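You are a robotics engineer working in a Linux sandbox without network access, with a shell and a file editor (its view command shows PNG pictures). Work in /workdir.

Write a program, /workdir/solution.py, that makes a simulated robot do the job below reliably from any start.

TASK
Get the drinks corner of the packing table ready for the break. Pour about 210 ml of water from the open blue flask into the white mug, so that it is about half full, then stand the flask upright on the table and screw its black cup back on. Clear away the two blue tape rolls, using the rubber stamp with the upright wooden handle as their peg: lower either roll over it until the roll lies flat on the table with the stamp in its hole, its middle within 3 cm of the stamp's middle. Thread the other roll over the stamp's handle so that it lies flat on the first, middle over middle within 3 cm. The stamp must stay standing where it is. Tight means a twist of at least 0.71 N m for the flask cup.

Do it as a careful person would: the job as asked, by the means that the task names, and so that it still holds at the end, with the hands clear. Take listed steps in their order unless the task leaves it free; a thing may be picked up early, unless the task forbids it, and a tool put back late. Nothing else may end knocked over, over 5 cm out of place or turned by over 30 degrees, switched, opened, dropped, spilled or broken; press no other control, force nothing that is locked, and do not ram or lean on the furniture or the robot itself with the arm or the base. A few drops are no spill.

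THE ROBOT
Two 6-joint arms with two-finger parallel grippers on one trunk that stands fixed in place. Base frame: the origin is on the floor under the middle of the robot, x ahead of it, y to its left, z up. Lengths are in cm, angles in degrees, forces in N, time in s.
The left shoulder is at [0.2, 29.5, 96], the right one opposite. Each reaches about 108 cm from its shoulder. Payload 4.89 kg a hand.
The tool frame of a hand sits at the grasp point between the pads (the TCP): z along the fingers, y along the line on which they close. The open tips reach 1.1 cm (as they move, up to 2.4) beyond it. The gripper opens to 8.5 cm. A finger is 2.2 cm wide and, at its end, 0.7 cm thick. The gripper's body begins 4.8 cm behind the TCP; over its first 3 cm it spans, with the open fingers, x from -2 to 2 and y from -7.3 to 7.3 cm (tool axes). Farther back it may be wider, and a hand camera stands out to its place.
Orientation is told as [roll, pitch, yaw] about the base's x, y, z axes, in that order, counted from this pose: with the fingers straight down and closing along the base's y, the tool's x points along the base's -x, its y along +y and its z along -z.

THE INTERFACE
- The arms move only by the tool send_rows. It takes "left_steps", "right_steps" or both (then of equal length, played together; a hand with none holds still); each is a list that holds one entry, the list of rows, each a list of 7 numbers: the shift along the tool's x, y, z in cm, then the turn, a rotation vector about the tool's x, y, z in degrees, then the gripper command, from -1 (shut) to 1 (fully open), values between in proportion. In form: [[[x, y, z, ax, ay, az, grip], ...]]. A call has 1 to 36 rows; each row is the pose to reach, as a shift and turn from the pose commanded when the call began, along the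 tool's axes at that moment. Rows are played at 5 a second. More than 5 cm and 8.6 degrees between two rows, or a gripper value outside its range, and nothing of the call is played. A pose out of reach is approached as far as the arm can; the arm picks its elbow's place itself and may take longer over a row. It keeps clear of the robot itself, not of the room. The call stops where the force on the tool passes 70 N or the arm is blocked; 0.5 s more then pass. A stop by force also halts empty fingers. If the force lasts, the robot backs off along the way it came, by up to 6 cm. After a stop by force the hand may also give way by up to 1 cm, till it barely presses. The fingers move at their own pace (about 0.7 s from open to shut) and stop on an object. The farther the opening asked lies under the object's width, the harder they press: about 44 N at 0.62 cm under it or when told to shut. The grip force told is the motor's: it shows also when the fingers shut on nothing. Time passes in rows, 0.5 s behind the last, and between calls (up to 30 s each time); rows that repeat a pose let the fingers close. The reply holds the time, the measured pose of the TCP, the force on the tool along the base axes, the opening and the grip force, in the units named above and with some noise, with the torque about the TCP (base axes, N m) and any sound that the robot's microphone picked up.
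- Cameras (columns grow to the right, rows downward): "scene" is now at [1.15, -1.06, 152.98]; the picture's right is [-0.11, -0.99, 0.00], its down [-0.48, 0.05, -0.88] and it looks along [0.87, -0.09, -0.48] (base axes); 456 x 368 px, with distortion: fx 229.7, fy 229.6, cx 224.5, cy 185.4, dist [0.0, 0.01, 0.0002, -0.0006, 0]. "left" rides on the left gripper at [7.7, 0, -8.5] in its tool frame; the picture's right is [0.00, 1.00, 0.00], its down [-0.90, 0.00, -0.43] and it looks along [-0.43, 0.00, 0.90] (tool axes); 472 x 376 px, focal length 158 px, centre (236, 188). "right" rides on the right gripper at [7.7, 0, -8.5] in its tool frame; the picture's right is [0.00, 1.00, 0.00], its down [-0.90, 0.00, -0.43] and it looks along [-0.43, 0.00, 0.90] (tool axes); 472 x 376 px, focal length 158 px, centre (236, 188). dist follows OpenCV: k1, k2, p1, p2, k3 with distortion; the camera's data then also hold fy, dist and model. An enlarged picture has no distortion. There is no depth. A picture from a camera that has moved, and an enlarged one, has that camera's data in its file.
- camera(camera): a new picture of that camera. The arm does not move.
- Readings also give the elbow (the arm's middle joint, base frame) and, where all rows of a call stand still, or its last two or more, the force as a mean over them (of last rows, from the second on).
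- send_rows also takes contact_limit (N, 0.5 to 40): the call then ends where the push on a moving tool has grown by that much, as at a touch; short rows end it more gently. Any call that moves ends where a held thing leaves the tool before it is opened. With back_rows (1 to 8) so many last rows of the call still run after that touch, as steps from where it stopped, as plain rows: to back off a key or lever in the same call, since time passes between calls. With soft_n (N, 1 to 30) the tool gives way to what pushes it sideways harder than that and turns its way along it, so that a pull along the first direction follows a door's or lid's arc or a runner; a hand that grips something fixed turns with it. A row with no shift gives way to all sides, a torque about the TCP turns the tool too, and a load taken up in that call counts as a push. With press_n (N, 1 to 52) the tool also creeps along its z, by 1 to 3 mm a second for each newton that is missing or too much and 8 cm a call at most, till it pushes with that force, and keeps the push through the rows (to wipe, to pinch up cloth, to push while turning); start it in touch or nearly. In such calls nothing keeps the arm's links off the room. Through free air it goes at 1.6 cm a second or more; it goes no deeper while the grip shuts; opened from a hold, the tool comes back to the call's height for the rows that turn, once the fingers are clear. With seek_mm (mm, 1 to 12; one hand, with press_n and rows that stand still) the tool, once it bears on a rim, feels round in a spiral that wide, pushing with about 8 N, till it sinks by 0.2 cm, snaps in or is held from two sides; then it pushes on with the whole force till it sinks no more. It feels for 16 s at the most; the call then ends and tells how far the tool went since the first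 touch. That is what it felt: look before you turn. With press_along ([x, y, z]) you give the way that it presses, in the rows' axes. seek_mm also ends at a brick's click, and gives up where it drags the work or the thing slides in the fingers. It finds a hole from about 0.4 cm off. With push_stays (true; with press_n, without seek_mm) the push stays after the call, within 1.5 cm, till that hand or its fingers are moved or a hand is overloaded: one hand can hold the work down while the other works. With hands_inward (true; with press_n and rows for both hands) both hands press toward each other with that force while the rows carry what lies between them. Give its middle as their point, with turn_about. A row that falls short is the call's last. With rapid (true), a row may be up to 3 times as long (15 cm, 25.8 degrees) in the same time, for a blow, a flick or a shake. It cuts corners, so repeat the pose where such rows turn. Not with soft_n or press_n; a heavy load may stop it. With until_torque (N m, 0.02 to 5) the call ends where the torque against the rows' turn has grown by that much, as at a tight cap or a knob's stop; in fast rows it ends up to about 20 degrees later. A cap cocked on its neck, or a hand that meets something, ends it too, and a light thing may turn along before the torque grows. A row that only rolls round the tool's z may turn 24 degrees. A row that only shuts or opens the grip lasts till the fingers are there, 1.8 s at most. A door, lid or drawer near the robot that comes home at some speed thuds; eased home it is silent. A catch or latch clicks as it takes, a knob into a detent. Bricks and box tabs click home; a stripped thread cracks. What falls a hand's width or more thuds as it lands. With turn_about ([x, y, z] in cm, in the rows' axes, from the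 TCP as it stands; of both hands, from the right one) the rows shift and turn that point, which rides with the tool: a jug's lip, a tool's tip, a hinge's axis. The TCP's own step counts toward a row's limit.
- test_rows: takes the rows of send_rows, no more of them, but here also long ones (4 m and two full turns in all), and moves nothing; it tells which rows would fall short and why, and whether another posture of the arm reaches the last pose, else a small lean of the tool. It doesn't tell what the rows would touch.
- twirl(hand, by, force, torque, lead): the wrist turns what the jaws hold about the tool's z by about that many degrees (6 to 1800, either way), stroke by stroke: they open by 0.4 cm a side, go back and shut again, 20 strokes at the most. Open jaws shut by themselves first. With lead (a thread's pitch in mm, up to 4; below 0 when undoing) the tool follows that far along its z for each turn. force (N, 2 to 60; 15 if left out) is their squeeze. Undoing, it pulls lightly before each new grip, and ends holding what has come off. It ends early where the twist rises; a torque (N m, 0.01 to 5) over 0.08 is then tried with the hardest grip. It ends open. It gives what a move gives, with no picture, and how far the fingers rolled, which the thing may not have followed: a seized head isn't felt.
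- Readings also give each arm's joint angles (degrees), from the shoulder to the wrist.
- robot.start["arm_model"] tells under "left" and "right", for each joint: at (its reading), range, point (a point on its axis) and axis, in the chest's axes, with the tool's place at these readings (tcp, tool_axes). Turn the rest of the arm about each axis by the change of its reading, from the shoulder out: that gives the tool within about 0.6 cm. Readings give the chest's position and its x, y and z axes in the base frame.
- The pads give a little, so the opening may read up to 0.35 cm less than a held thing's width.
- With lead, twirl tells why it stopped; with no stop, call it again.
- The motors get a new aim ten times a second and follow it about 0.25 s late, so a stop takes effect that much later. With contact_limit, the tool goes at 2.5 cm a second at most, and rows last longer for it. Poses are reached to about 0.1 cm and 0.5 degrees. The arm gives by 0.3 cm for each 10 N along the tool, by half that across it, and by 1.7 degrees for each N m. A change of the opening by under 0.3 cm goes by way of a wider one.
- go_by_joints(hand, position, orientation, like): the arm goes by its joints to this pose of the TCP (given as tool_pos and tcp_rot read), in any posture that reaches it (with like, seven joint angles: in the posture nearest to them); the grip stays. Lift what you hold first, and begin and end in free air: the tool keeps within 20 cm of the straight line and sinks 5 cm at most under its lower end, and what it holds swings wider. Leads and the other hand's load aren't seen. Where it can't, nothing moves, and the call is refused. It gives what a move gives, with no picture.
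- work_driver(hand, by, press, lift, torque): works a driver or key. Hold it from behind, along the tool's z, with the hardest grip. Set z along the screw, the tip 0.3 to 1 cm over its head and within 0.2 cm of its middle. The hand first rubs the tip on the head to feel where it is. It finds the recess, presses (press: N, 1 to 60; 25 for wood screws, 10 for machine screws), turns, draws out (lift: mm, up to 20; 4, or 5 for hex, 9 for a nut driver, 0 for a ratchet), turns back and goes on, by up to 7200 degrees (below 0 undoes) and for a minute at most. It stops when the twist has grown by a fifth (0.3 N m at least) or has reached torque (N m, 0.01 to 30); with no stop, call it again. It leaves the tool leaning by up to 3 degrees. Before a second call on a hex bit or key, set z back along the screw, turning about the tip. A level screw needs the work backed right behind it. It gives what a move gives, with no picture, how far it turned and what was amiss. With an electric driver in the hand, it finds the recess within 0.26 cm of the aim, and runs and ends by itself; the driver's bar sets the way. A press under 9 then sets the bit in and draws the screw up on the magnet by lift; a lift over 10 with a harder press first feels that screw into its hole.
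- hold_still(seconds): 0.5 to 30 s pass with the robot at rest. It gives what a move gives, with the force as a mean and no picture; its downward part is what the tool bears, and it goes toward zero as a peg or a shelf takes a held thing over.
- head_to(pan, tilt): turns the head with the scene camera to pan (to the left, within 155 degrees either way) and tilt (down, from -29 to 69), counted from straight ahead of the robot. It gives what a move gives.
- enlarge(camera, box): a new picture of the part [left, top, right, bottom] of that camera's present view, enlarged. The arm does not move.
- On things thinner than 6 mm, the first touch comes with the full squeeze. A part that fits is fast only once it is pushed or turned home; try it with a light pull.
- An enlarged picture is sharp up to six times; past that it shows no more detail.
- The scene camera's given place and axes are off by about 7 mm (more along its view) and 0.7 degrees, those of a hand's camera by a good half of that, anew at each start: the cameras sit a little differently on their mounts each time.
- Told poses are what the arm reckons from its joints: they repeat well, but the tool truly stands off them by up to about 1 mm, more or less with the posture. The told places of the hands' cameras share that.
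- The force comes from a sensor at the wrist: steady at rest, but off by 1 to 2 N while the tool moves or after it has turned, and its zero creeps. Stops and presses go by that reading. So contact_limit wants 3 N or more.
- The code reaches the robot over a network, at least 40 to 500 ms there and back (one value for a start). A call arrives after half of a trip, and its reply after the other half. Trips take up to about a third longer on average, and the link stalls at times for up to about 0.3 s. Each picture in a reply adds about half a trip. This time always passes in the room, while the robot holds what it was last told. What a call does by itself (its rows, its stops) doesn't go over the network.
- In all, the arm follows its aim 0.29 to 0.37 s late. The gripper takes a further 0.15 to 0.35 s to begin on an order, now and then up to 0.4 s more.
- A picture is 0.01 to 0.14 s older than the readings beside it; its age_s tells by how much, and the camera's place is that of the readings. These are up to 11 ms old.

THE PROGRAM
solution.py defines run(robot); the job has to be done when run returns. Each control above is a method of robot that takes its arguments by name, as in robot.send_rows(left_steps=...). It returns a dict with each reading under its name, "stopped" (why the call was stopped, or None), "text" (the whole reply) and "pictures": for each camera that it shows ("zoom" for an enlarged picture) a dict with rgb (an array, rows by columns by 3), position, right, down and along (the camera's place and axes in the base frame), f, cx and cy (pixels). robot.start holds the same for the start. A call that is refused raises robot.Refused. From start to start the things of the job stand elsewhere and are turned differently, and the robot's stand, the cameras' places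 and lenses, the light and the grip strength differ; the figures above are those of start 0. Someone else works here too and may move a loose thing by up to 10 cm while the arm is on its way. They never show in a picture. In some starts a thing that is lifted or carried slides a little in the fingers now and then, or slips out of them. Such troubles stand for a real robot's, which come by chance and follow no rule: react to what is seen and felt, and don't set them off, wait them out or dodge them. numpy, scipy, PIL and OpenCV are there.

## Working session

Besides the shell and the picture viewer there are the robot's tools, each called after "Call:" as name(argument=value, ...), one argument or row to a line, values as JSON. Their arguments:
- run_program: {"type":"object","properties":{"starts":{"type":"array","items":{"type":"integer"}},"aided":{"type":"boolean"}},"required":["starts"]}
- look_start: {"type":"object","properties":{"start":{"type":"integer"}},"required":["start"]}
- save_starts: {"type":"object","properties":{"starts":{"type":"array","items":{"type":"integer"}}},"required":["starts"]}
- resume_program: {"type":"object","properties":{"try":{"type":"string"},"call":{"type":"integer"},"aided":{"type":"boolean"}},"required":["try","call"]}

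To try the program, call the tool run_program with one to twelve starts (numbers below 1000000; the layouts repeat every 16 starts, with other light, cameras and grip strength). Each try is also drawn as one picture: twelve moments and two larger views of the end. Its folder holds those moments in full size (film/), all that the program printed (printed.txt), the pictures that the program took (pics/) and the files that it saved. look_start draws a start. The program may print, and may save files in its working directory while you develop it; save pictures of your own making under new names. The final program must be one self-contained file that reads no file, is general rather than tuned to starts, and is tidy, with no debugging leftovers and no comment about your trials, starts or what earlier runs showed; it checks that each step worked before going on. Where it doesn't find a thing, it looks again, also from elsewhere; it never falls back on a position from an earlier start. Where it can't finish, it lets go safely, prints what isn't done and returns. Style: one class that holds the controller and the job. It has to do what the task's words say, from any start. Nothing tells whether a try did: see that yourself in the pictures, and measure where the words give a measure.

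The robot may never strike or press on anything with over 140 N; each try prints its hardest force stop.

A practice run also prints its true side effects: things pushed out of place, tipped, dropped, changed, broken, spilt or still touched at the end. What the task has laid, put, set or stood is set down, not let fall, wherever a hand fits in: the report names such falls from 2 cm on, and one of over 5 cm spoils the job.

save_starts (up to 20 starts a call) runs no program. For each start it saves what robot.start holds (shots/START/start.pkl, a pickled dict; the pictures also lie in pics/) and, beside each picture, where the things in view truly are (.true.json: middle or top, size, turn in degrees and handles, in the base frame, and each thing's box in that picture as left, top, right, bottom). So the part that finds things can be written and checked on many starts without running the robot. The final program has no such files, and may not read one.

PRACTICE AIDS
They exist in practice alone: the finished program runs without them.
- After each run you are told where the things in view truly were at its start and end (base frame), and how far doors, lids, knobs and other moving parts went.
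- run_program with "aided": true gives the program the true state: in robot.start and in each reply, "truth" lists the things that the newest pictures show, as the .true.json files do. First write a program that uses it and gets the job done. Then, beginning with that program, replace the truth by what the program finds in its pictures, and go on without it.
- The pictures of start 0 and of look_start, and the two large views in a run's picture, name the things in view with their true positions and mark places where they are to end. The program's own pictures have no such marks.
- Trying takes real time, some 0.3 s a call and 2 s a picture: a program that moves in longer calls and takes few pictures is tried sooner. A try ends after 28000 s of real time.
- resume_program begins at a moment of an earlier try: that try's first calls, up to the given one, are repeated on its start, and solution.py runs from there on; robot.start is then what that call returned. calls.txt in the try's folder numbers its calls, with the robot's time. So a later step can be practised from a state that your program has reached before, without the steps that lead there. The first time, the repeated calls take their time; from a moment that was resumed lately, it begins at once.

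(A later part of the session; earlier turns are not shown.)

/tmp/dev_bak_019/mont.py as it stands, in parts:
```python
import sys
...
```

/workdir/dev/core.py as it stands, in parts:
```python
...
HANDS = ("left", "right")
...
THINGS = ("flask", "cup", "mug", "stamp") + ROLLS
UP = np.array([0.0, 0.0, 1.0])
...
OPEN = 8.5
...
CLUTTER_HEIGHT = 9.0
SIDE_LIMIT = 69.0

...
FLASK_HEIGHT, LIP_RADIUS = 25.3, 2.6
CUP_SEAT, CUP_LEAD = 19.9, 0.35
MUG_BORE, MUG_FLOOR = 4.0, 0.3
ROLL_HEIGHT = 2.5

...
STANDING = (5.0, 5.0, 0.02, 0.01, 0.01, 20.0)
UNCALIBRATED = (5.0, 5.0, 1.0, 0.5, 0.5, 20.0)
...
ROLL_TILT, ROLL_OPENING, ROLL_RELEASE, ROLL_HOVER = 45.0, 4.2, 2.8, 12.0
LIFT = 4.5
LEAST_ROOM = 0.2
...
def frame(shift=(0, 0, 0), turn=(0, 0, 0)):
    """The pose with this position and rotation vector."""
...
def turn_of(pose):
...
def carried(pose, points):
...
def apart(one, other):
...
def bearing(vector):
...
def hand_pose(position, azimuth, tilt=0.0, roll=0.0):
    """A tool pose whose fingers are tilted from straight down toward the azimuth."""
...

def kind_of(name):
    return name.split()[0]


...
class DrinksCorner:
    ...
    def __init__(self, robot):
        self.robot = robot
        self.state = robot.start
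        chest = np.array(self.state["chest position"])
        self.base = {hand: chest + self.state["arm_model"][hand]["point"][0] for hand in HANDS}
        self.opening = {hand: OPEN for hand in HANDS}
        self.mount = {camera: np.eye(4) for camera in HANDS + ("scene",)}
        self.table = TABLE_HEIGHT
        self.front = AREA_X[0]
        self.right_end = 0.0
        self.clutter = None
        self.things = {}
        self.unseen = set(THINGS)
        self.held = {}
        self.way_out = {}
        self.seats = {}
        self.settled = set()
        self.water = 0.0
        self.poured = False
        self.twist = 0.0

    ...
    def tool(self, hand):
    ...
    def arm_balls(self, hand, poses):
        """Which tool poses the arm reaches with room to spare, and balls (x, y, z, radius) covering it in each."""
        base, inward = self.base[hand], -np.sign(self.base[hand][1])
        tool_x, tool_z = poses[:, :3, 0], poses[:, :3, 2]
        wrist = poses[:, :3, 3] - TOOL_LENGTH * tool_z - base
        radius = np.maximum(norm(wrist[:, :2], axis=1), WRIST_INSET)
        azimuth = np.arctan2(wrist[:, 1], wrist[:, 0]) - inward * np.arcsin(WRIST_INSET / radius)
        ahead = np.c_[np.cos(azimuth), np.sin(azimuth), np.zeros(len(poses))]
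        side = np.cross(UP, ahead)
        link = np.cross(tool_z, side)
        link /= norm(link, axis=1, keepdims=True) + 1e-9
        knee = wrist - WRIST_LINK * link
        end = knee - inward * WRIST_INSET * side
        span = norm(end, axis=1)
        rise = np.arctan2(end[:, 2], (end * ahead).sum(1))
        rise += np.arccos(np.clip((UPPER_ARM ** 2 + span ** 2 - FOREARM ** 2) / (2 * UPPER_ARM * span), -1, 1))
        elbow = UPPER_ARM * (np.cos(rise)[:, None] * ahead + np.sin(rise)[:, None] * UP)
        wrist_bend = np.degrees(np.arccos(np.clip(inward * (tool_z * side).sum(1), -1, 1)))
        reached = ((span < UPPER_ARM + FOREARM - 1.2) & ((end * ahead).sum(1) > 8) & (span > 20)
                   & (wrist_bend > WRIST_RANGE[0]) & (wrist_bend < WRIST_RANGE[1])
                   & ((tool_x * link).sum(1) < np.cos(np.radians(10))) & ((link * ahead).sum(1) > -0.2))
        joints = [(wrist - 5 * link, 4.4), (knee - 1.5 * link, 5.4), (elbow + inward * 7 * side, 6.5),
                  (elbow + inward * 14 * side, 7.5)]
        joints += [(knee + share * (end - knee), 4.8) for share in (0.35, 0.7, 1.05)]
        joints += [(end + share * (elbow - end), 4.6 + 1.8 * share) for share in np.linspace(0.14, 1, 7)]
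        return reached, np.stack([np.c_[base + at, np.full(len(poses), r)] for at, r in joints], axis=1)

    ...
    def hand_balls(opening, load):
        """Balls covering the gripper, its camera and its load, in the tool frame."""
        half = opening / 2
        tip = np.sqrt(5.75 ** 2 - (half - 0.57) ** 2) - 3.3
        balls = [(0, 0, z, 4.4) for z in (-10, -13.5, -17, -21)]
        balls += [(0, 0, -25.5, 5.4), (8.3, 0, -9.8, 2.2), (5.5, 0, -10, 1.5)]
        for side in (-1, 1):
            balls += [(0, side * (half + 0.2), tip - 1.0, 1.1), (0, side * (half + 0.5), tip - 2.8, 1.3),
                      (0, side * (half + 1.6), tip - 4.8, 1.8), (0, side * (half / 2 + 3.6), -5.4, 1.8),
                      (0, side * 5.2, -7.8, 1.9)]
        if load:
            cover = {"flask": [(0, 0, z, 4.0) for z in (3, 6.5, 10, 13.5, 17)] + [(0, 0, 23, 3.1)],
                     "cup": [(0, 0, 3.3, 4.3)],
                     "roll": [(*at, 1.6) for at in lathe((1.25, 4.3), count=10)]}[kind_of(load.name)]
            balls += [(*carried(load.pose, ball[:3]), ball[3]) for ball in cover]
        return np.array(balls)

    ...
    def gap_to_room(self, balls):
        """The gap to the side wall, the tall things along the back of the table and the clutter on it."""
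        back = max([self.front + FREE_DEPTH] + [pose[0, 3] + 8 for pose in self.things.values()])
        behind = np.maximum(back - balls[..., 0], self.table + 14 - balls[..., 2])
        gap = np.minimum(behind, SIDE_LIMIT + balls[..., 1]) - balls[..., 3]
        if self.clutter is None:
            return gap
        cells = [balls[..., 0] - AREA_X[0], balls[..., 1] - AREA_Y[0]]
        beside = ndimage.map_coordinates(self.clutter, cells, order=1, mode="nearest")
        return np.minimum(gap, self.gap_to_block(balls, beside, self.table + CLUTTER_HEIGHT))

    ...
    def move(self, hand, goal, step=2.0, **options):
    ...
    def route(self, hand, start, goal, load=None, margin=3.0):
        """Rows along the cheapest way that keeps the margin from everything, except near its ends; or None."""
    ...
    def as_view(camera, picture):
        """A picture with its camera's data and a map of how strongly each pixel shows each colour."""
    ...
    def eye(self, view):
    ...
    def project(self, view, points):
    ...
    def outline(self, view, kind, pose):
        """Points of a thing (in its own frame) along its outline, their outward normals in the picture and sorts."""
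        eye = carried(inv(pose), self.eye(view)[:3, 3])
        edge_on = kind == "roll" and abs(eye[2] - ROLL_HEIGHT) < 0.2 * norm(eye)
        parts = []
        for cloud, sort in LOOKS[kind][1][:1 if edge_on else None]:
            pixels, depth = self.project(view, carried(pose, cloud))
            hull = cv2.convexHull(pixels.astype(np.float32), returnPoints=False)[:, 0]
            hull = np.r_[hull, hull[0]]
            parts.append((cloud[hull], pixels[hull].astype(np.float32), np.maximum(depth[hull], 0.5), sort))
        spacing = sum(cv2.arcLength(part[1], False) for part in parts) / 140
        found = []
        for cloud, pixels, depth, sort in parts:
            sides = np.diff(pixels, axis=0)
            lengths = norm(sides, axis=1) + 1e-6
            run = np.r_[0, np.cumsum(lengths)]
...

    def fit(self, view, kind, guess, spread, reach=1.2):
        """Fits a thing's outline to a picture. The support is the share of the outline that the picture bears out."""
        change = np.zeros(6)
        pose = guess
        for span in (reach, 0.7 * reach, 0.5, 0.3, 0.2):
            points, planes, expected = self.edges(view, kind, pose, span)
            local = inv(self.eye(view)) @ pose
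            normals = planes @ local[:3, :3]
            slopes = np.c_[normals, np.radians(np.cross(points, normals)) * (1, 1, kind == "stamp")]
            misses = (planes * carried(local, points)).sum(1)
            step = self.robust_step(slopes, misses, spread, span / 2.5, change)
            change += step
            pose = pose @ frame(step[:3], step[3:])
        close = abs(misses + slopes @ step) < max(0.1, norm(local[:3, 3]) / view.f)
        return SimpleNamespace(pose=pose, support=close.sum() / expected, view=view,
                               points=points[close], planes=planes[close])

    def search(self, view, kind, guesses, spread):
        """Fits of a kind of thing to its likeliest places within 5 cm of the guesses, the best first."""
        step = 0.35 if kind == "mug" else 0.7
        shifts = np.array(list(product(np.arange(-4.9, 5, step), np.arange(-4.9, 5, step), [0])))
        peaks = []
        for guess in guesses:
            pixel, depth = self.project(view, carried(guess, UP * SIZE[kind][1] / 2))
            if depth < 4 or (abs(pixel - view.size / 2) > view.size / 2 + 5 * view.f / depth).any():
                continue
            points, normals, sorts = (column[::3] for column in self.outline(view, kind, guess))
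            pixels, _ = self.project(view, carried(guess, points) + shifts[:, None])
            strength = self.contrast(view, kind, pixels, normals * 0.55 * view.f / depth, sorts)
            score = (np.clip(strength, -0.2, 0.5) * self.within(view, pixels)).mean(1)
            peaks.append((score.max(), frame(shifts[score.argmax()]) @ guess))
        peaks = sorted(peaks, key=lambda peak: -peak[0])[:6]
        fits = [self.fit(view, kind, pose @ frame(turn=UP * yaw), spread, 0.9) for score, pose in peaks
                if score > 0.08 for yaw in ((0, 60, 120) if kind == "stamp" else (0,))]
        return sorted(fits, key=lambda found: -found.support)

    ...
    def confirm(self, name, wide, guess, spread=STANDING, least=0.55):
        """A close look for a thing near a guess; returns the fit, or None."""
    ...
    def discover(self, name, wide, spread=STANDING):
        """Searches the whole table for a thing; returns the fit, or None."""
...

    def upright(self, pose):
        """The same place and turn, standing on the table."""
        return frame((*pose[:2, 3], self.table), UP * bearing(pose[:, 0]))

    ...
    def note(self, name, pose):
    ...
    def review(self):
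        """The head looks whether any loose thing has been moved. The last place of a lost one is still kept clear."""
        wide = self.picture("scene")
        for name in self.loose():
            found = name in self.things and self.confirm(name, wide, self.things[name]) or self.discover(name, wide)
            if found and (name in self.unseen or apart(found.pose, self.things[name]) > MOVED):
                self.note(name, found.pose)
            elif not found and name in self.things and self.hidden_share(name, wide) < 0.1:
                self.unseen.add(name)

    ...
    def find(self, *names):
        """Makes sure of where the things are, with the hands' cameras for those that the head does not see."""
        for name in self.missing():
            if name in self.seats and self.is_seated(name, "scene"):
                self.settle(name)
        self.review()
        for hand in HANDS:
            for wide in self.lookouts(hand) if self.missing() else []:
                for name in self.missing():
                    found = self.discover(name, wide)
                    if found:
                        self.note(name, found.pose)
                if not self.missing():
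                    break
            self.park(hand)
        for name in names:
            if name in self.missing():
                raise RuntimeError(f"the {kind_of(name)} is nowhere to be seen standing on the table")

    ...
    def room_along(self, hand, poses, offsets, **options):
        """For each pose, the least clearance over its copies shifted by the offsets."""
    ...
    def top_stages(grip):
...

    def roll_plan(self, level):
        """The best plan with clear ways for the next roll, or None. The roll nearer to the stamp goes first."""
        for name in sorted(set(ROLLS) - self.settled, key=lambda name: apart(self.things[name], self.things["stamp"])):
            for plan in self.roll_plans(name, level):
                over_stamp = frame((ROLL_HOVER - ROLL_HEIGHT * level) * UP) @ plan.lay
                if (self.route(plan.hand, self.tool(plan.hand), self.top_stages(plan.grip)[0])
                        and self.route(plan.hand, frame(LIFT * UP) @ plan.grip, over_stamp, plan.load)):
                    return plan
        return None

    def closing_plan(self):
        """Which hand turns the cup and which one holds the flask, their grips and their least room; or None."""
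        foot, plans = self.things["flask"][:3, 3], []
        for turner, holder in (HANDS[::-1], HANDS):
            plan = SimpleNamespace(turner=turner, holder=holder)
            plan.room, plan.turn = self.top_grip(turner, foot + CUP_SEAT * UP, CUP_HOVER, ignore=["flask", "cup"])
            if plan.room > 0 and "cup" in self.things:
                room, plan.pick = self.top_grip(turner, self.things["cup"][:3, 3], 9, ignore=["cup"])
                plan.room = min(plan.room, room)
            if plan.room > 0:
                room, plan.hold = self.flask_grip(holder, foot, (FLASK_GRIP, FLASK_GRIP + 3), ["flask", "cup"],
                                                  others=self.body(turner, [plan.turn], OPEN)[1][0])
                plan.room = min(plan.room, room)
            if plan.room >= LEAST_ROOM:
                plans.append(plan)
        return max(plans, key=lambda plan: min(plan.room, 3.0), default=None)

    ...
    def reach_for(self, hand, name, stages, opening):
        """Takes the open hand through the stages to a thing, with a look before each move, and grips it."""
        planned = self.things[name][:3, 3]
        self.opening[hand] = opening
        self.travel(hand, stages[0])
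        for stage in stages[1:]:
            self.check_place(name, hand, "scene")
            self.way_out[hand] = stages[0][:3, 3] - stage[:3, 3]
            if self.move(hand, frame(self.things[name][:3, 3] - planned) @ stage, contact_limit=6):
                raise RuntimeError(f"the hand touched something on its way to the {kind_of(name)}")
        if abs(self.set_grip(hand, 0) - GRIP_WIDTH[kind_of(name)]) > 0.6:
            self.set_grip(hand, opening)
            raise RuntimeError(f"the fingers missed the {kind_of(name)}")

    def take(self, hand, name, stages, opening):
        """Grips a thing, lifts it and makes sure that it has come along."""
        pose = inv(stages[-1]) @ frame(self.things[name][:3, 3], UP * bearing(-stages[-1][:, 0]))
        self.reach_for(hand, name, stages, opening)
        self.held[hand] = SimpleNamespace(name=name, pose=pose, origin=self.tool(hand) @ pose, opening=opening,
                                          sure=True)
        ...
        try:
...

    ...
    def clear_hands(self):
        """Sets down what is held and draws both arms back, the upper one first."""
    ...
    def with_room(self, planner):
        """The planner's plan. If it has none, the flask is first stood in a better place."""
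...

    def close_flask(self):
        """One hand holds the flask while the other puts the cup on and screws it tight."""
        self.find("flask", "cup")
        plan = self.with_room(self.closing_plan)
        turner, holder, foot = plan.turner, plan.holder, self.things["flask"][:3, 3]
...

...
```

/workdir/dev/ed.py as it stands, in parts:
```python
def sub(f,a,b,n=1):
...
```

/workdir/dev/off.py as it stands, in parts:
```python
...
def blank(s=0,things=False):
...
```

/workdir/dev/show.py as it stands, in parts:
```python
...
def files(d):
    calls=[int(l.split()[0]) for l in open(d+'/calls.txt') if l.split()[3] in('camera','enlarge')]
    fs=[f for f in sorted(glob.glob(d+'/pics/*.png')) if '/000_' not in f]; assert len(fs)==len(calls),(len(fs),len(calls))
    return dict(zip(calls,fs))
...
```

View /tmp/m.png

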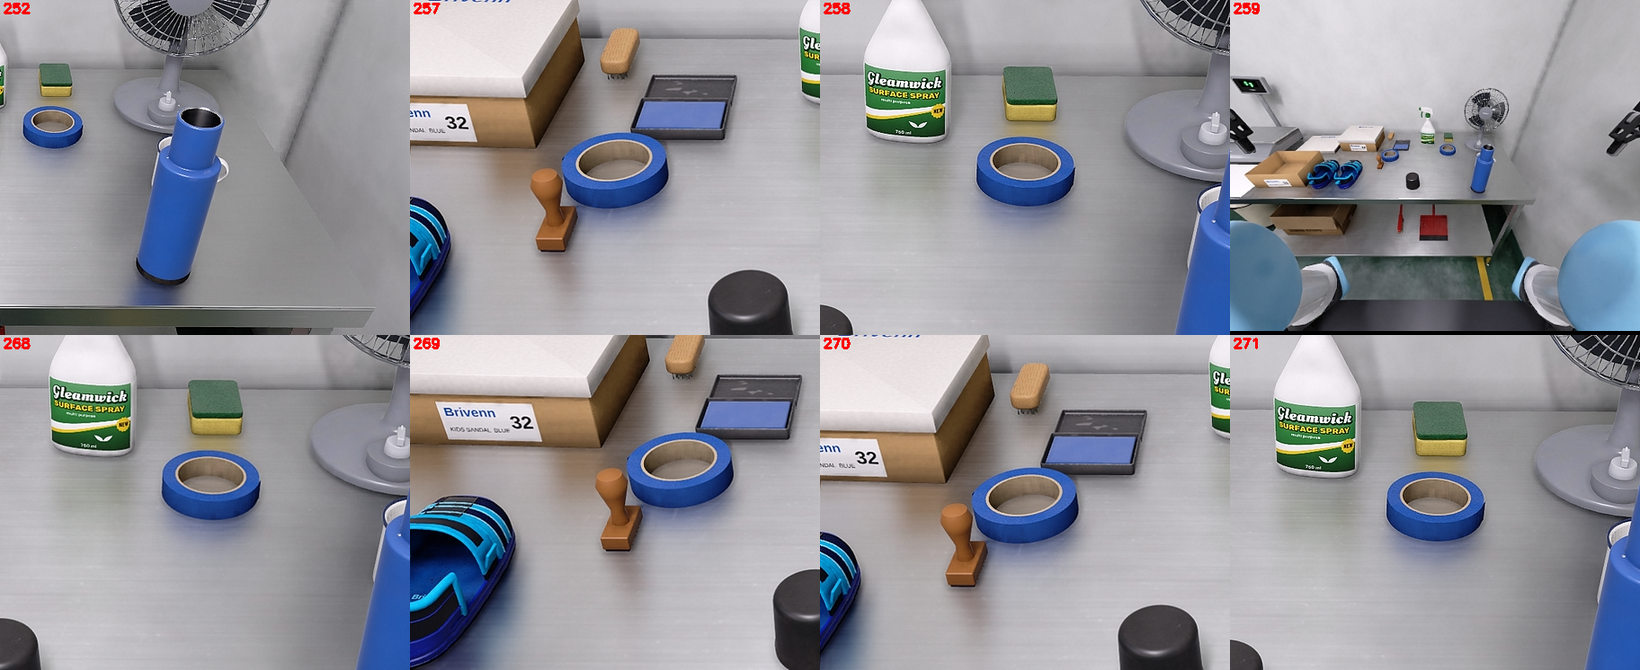

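```bash
cd /workdir; ls runs/033_start204/pics | sort -n | tail -2; sed -i "s|sorted(glob.glob(d+'/pics/\*.png'))|sorted(glob.glob(d+'/pics/*.png'),key=lambda f:int(os.path.basename(f).split('_')[0]))|" dev/show.py; python3 dev/show.py 033_start204 4 0.9 255 257 259 260 267 271 272 276
```

```text
1032_zoom.json
1032_zoom.png
```

View /tmp/m.png

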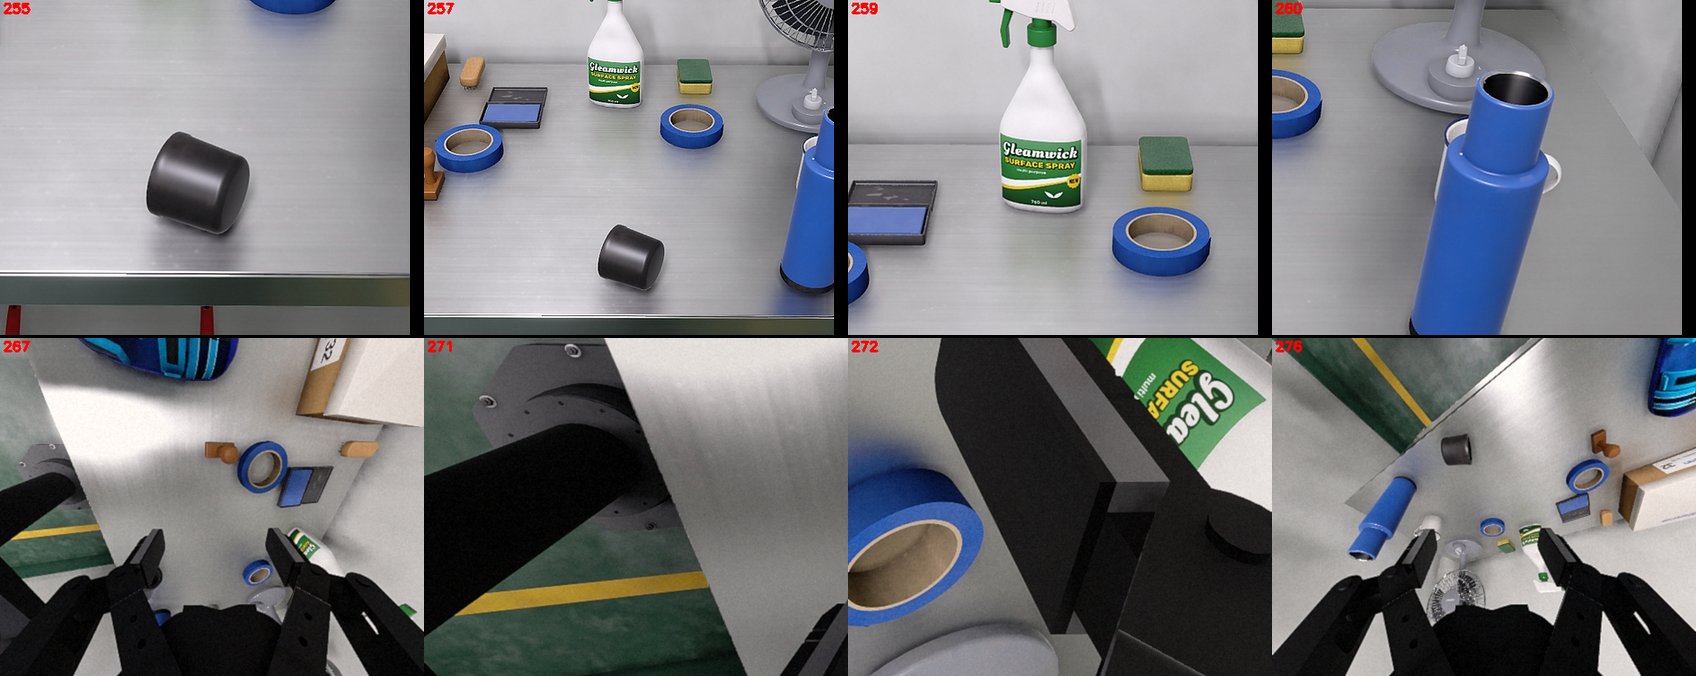

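```bash
cd /workdir/dev; python3 - <<'E'
from ed import sub
# wall
sub('p1.py','SIDE_LIMIT = 69.0','SIDE_ROOM, WALL_GAP = 69.0, 20.0')
sub('p2.py','''        gap = np.minimum(behind, SIDE_LIMIT + balls[..., 1]) - balls[..., 3]
''','''        wall = min(-SIDE_ROOM, self.right_end - WALL_GAP)
        gap = np.minimum(behind, balls[..., 1] - wall) - balls[..., 3]
''')
# camera ball counts against the table
sub('p2.py','''        joints = [(wrist - 5 * link, 4.4), (knee - 1.5 * link, 5.4), (elbow + inward * 7 * side, 6.5),
                  (elbow + inward * 14 * side, 7.5)]
''','''        camera = wrist + 14.4 * tool_z + 8.3 * tool_x
        joints = [(camera, 2.2), (wrist - 5 * link, 4.4), (knee - 1.5 * link, 5.4),
                  (elbow + inward * 7 * side, 6.5), (elbow + inward * 14 * side, 7.5)]
''')
sub('p2.py','(0, 0, -25.5, 5.4), (8.3, 0, -9.8, 2.2), (5.5','(0, 0, -25.5, 5.4), (5.5')
sub('p2.py','Balls covering the gripper, its camera and its load','Balls covering the gripper and its load')
# toppled cup
sub('p1.py','''CUP_SEAT, CUP_LEAD = 19.9, 0.35
''','''CUP_SEAT, CUP_LEAD = 19.9, 0.35
UPRIGHT, ON_SIDE, UPSIDE_DOWN = range(3)
''')
sub('p1.py','''

def kind_of(name):''','''
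# The cup's pose relative to its place on the table, for each way in which it may come to rest.
CUP_RESTS = [np.eye(4), frame((-3.3, 0, 3.7), (0, 93, 0)), frame(6.6 * UP, (0, 180, 0))]


def kind_of(name):''')
sub('p1.py','''        self.unseen = set(THINGS)
''','''        self.unseen = set(THINGS)
        self.cup_rest = UPRIGHT
''')
sub('p3.py','''            pixels, depth = self.project(view, carried(pose, cloud))
            hull''','''            cloud = carried(CUP_RESTS[self.cup_rest], cloud) if kind == "cup" else cloud
            pixels, depth = self.project(view, carried(pose, cloud))
            hull''')
sub('p3.py','''    def fit(self, view''','''    def yaws(self, kind):
        """The turns on the table in which a kind of thing is tried; one will do for a round thing."""
        if kind == "cup" and self.cup_rest == ON_SIDE:
            return range(0, 360, 30)
        return (0, 60, 120) if kind == "stamp" else (0,)

    def fit(self, view''')
sub('p3.py','(1, 1, kind == "stamp")]','(1, 1, len(self.yaws(kind)) > 1)]')
sub('p3.py','for yaw in ((0, 60, 120) if kind == "stamp" else (0,))]','for yaw in self.yaws(kind)]')
sub('p4.py','''    def upright(self, pose):''','''    def locate(self, name, wide):
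        """Looks for a thing in its last place, then all over the table. A lost cup may also have toppled."""
        fits = {}
        for rest in (UPRIGHT, ON_SIDE, UPSIDE_DOWN) if name == "cup" and name in self.unseen else [self.cup_rest]:
            self.cup_rest = rest
            fits[rest] = name in self.things and self.confirm(name, wide, self.things[name]) or self.discover(name, wide)
            if fits[rest] and fits[rest].support > 0.92:
                break
        self.cup_rest = max(fits, key=lambda rest: fits[rest].support if fits[rest] else 0)
        return fits[self.cup_rest]

    def upright(self, pose):''')
sub('p4.py','''            found = name in self.things and self.confirm(name, wide, self.things[name]) or self.discover(name, wide)
            if found and (name''','''            found = self.locate(name, wide)
            if found and (name''')
sub('p4.py','''                    found = self.discover(name, wide)
                    if found:
                        self.note(name, found.pose)''','''                    found = self.locate(name, wide)
                    if found:
                        self.note(name, found.pose)''')
sub('p5.py','''    def closing_plan(self):''','''    def righting_plan(self):
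        """A slanted grip on the toppled cup and a place for it once it is a quarter turn nearer upright; or None."""
        turn = CUP_RESTS[self.cup_rest] @ inv(CUP_RESTS[self.cup_rest - 1])
        places = [self.things["cup"] @ frame(turn=UP * yaw) for yaw in range(0, 360, 15)]
        plans = []
        for hand, tilt, roll in product(HANDS, (33, 45, 57), (0, 180)):
            grip = hand_pose(3.4 * UP, 180, tilt, roll) @ frame(-0.7 * UP)
            picks = [place @ grip for place in places[:1 if self.cup_rest == ON_SIDE else None]]
            lays = [place @ inv(turn) @ grip for place in places]
            pick_room, lay_room = (self.room_along(hand, poses, np.outer((0, 4, 11), UP), ignore=["cup"], opening=OPEN)
                                   for poses in (picks, lays))
            for pick, lay in np.argwhere(np.minimum(pick_room[:, None], lay_room) >= LEAST_ROOM):
                merit = min(pick_room[pick], lay_room[lay], 3) - 0.01 * norm(turn_of(inv(picks[pick]) @ lays[lay]))
                plans.append(SimpleNamespace(hand=hand, place=places[pick], grip=picks[pick], seat=places[lay],
                                             lay=lays[lay], turn=turn, merit=merit,
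                                             load=SimpleNamespace(name="cup", pose=inv(grip) @ turn)))
        plans.sort(key=lambda plan: -plan.merit)
        return next((plan for plan in plans[:12] if self.has_ways(plan, LIFT)), None)

    def closing_plan(self):''')
sub('p5.py','''    def roll_plan(self, level):''','''    def has_ways(self, plan, hover):
        """Whether the hand gets to a plan's grip, and with its load from there to this high above where it lays it."""
        return (self.route(plan.hand, self.tool(plan.hand), self.top_stages(plan.grip)[0])
                and self.route(plan.hand, frame(LIFT * UP) @ plan.grip, frame(hover * UP) @ plan.lay, plan.load))

    def roll_plan(self, level):''')
sub('p5.py','''                over_stamp = frame((ROLL_HOVER - ROLL_HEIGHT * level) * UP) @ plan.lay
                if (self.route(plan.hand, self.tool(plan.hand), self.top_stages(plan.grip)[0])
                        and self.route(plan.hand, frame(LIFT * UP) @ plan.grip, over_stamp, plan.load)):
''','''                if self.has_ways(plan, ROLL_HOVER - ROLL_HEIGHT * level):
''')
sub('p6.py','''        pose = inv(stages[-1]) @ frame(self.things[name][:3, 3], UP * bearing(-stages[-1][:, 0]))
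''','''        place = self.things[name]
        pose = inv(stages[-1]) @ (place if name == "cup" else frame(place[:3, 3], UP * bearing(-stages[-1][:, 0])))
''')
sub('p6.py','''            if self.move(hand, frame(self.things[name][:3, 3] - planned) @ stage, contact_limit=6):
''','''            correction = frame(self.things[name][:3, 3] - planned)
            touched = self.move(hand, correction @ stage, contact_limit=6)
            if touched and apart(self.tool(hand), correction @ stages[-1]) > 0.6:
''')
sub('p7.py','''    def close_flask(self):
        """One hand holds the flask while the other puts the cup on and screws it tight."""
        self.find("flask", "cup")
''','''    def stand_cup_up(self):
        """Looks how the cup rests on the table and, while it is toppled, turns it a quarter toward upright."""
        for _ in range(4):
            self.unseen.add("cup")
            self.find("flask", "cup")
            if self.cup_rest == UPRIGHT:
                return
            plan = self.with_room(self.righting_plan)
            self.things["cup"] = plan.place
            self.take(plan.hand, "cup", self.top_stages(plan.grip), OPEN)
            load = self.held[plan.hand]
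            load.pose, load.origin, self.cup_rest = load.pose @ plan.turn, plan.seat, self.cup_rest - 1
            self.clear_hands()
        raise RuntimeError("the cup does not come to stand")

    def close_flask(self):
        """One hand holds the flask while the other puts the cup on and screws it tight."""
        self.stand_cup_up()
''')
E
sh build.sh; awk 'length>120' core.py
cat > t15.py <<'E'
from off import *
from show import files
def view(c,f):
    j=json.load(open(f[:-3]+'json')); return c.as_view('scene',j|dict(rgb=cv2.imread(f)[...,::-1]))
def sup(c,v,g):
    o=[]
    for c.cup_rest in range(3):
        F=c.search(v,'cup',[g],UNCALIBRATED if 0 else STANDING); o.append(F[0].support if F else 0)
        if c.cup_rest==1 and F: b=F[0]; opp=max([f.support for f in F if f.pose[:3,0]@b.pose[:3,0]<.7]+[0]); ex=f'yaw {bearing(b.pose[:,0]):.0f} other yaw {opp:.2f} {b.pose[:2,3]}'
    return np.array(o),ex if F else ''
if __name__=='__main__':
  c=blank(12); F=files('/workdir/runs/033_start204'); print(*sup(c,view(c,F[255]),frame((63,0,90))))
  R=[]
  for d in sorted(glob.glob('/workdir/runs/0[23][1-4]*')):
    s=int(d.split('start')[1]); c=blank(s,True)
    try: F=files(d)
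    except: continue
    for n in sorted(F):
        if 80<n<95 and 'zoom' in F[n]:
            v=view(c,F[n])
            if v.told[0,3]<10 and norm(c.project(v,carried(c.things['cup'],3.3*UP))[0]-v.size/2)<15 and v.f>900: R.append(sup(c,v,c.things['cup'])[0]); break
  R=np.array(R); print(len(R)); print(np.percentile(R,[0,10,50,90,100],axis=0)); print(np.sort(R[:,0]-R[:,1:].max(1))[:10])
E
python3 t15.py
```

```text
            fits[rest] = name in self.things and self.confirm(name, wide, self.things[name]) or self.discover(name, wide)
[0.19 0.73 0.17] yaw -116 other yaw 0.55 [60.47 -0.48]
41
[[0.58 0.66 0.34]
 [0.76 0.69 0.36]
 [1.   0.76 0.48]
 [1.   0.79 0.5 ]
 [1.   0.81 0.51]]
[-0.19 -0.01  0.01  0.06  0.06  0.09  0.1   0.19  0.19  0.19]
```

```bash
cd /workdir; ls; ls dev; wc -l dev/p*.py dev/core.py; cat dev/p1.py
```

```text
dev
pics
runs
shots
solution.py
start0
tab.py
__pycache__
build.sh
core.py
dbg.py
drops.py
ed.py
ends.py
lib0.py
mc.py
measure.py
mktruth.py
mont.py
nr.py
off.py
p1.py
p2.py
p3.py
p4.py
p5.py
p6.py
p7.py
show.py
slides.py
slips.py
sum.sh
t1.py
t10.py
t11.py
t12.py
t13.py
t14.py
t15.py
t2.py
t3.py
t4.py
t5.py
t6.py
t7.py
t8.py
t9.py
tags.py
truth.json
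v2_solution.py
v3_solution.py
v4_solution.py
water.py
wrapper.py
   153 dev/p1.py
   223 dev/p2.py
   157 dev/p3.py
   244 dev/p4.py
   191 dev/p5.py
   209 dev/p6.py
   145 dev/p7.py
  1322 dev/core.py
  2644 total
"""Pours water from the flask into the mug, closes the flask and stacks two tape rolls over the stamp.

Lengths are in cm and angles in degrees. A pose is a 4 x 4 matrix; that of a thing sits at the middle of its foot.
"""
import heapq
from functools import partial
from itertools import product
from types import SimpleNamespace

import cv2
import numpy as np
from numpy.linalg import inv, norm
from scipy import ndimage
from scipy.spatial.transform import Rotation

HANDS = ("left", "right")
ROLLS = ("roll 1", "roll 2")
THINGS = ("flask", "cup", "mug", "stamp") + ROLLS
UP = np.array([0.0, 0.0, 1.0])

# The robot.
UPPER_ARM, FOREARM, WRIST_INSET, WRIST_LINK, TOOL_LENGTH = 42.5, 39.2, 13.4, 10.0, 24.2
WRIST_RANGE = (24.0, 139.0)
OPEN = 8.5

# The workplace: the part of the table that is searched, and the room left to what else stands there.
TABLE_HEIGHT = 90.0
AREA_X, AREA_Y = (48.0, 108.0), (-60.0, 60.0)
FREE_DEPTH = 41.0
CLUTTER_HEIGHT = 9.0
SIDE_ROOM, WALL_GAP = 69.0, 20.0

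# The things: radius and height of the room each takes, and the mug's inside.
SIZE = {"flask": (3.8, 26.5), "cup": (3.7, 6.6), "mug": (7.4, 8.0), "stamp": (3.0, 7.9), "roll": (5.6, 2.5)}
GRIP_WIDTH = {"flask": 7.4, "cup": 7.25, "roll": 1.9}
FLASK_HEIGHT, LIP_RADIUS = 25.3, 2.6
CUP_SEAT, CUP_LEAD = 19.9, 0.35
UPRIGHT, ON_SIDE, UPSIDE_DOWN = range(3)
MUG_BORE, MUG_FLOOR = 4.0, 0.3
ROLL_HEIGHT = 2.5

# How far a fit may shift and turn a thing from its guess, along and about the thing's own axes.
STANDING = (5.0, 5.0, 0.02, 0.01, 0.01, 20.0)
UNCALIBRATED = (5.0, 5.0, 1.0, 0.5, 0.5, 20.0)
LOOSE = (1.0, 1.0, 1.0, 8.0, 8.0, 0.01)
UNTILTED = (1.0, 1.0, 1.0, 0.01, 0.01, 0.01)

# The job.
WATER_ML, AFTERFLOW_ML, ML_PER_NEWTON = 210.0, 6.0, 102.0
TIGHT_NM = 0.71
FLASK_GRIP, SIDE_TILT = 11.5, 62.0
CUP_GRIP, CUP_HOVER = 4.8, 8.0
ROLL_TILT, ROLL_OPENING, ROLL_RELEASE, ROLL_HOVER = 45.0, 4.2, 2.8, 12.0
LIFT = 4.5
LEAST_ROOM = 0.2
MOVED = 1.2
ATTEMPTS = 12


def frame(shift=(0, 0, 0), turn=(0, 0, 0)):
    """The pose with this position and rotation vector."""
    pose = np.eye(4)
    pose[:3, :3] = cv2.Rodrigues(np.radians(np.asarray(turn, float)))[0]
    pose[:3, 3] = shift
    return pose


def turn_of(pose):
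    return Rotation.from_matrix(pose[:3, :3]).as_rotvec(degrees=True)


def lean_of(pose):
    return np.degrees(np.arccos(np.clip(pose[2, 2], -1, 1)))


def carried(pose, points):
    return np.asarray(points) @ pose[:3, :3].T + pose[:3, 3]


def apart(one, other):
    return norm(one[:3, 3] - other[:3, 3])


def bearing(vector):
    return np.degrees(np.arctan2(vector[1], vector[0]))


def heading(azimuth, elevation=0.0):
    a, e = np.radians([azimuth, elevation])
    return np.array([np.cos(a) * np.cos(e), np.sin(a) * np.cos(e), np.sin(e)])


def hand_pose(position, azimuth, tilt=0.0, roll=0.0):
    """A tool pose whose fingers are tilted from straight down toward the azimuth."""
    return frame(position, UP * azimuth) @ frame(turn=(0, 180 - tilt, 0)) @ frame(turn=UP * roll)


def lathe(*profile, count=72):
    """Points on the rings of a profile of (height, radius) pairs."""
    angle = np.linspace(0, 2 * np.pi, count, endpoint=False)
    return np.vstack([np.c_[r * np.cos(angle), r * np.sin(angle), np.full(count, z)] for z, r in profile])


# How each thing looks: its colour and its convex parts, as a solid, a hole or a thin line of that colour.
SOLID, HOLE, LINE = 1, -1, 0
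STAMP_BLOCK = np.vstack([lathe((0.42, 0.2), (1.8, 0.2), count=12) + (x, y, 0)
                         for x, y in product((-2.55, 2.55), (-1.16, 1.16))])
LOOKS = {
    "flask": ("blue", [(lathe((1.3, 3.67), (19.2, 3.67)), SOLID), (lathe((19.0, 2.64), (25.2, 2.64)), SOLID)]),
    "cup": ("black", [(lathe((0.0, 3.7), (1.7, 3.6), (6.0, 3.37), (6.3, 3.17), (6.6, 2.75)), SOLID)]),
    "mug": ("navy", [(lathe((7.8, 4.35)), LINE)]),
    "stamp": ("wood", [(STAMP_BLOCK, SOLID), (lathe((3.8, 0.76), (6.6, 1.55), (7.7, 1.14)), SOLID)]),
    "roll": ("blue", [(lathe((0.0, 5.55), (2.5, 5.55)), SOLID), (lathe((2.5, 4.15)), HOLE)]),
}

# The cup's pose relative to its place on the table, for each way in which it may come to rest.
CUP_RESTS = [np.eye(4), frame((-3.3, 0, 3.7), (0, 93, 0)), frame(6.6 * UP, (0, 180, 0))]


def kind_of(name):
    return name.split()[0]


def leeway_of(name):
    """How freely a thing off the table is fitted; the cup's outline is too round to tell its lean."""
    return UNTILTED if name == "cup" else LOOSE


class DrinksCorner:
    """The controller and the job. A step that cannot be done raises RuntimeError."""

    def __init__(self, robot):
        self.robot = robot
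        self.state = robot.start
        chest = np.array(self.state["chest position"])
        self.base = {hand: chest + self.state["arm_model"][hand]["point"][0] for hand in HANDS}
        self.opening = {hand: OPEN for hand in HANDS}
        self.mount = {camera: np.eye(4) for camera in HANDS + ("scene",)}
        self.table = TABLE_HEIGHT
        self.front = AREA_X[0]
        self.right_end = 0.0
        self.clutter = None
        self.things = {}
        self.unseen = set(THINGS)
        self.cup_rest = UPRIGHT
        self.held = {}
        self.way_out = {}
        self.seats = {}
        self.settled = set()
        self.water = 0.0
        self.poured = False
        self.twist = 0.0
```

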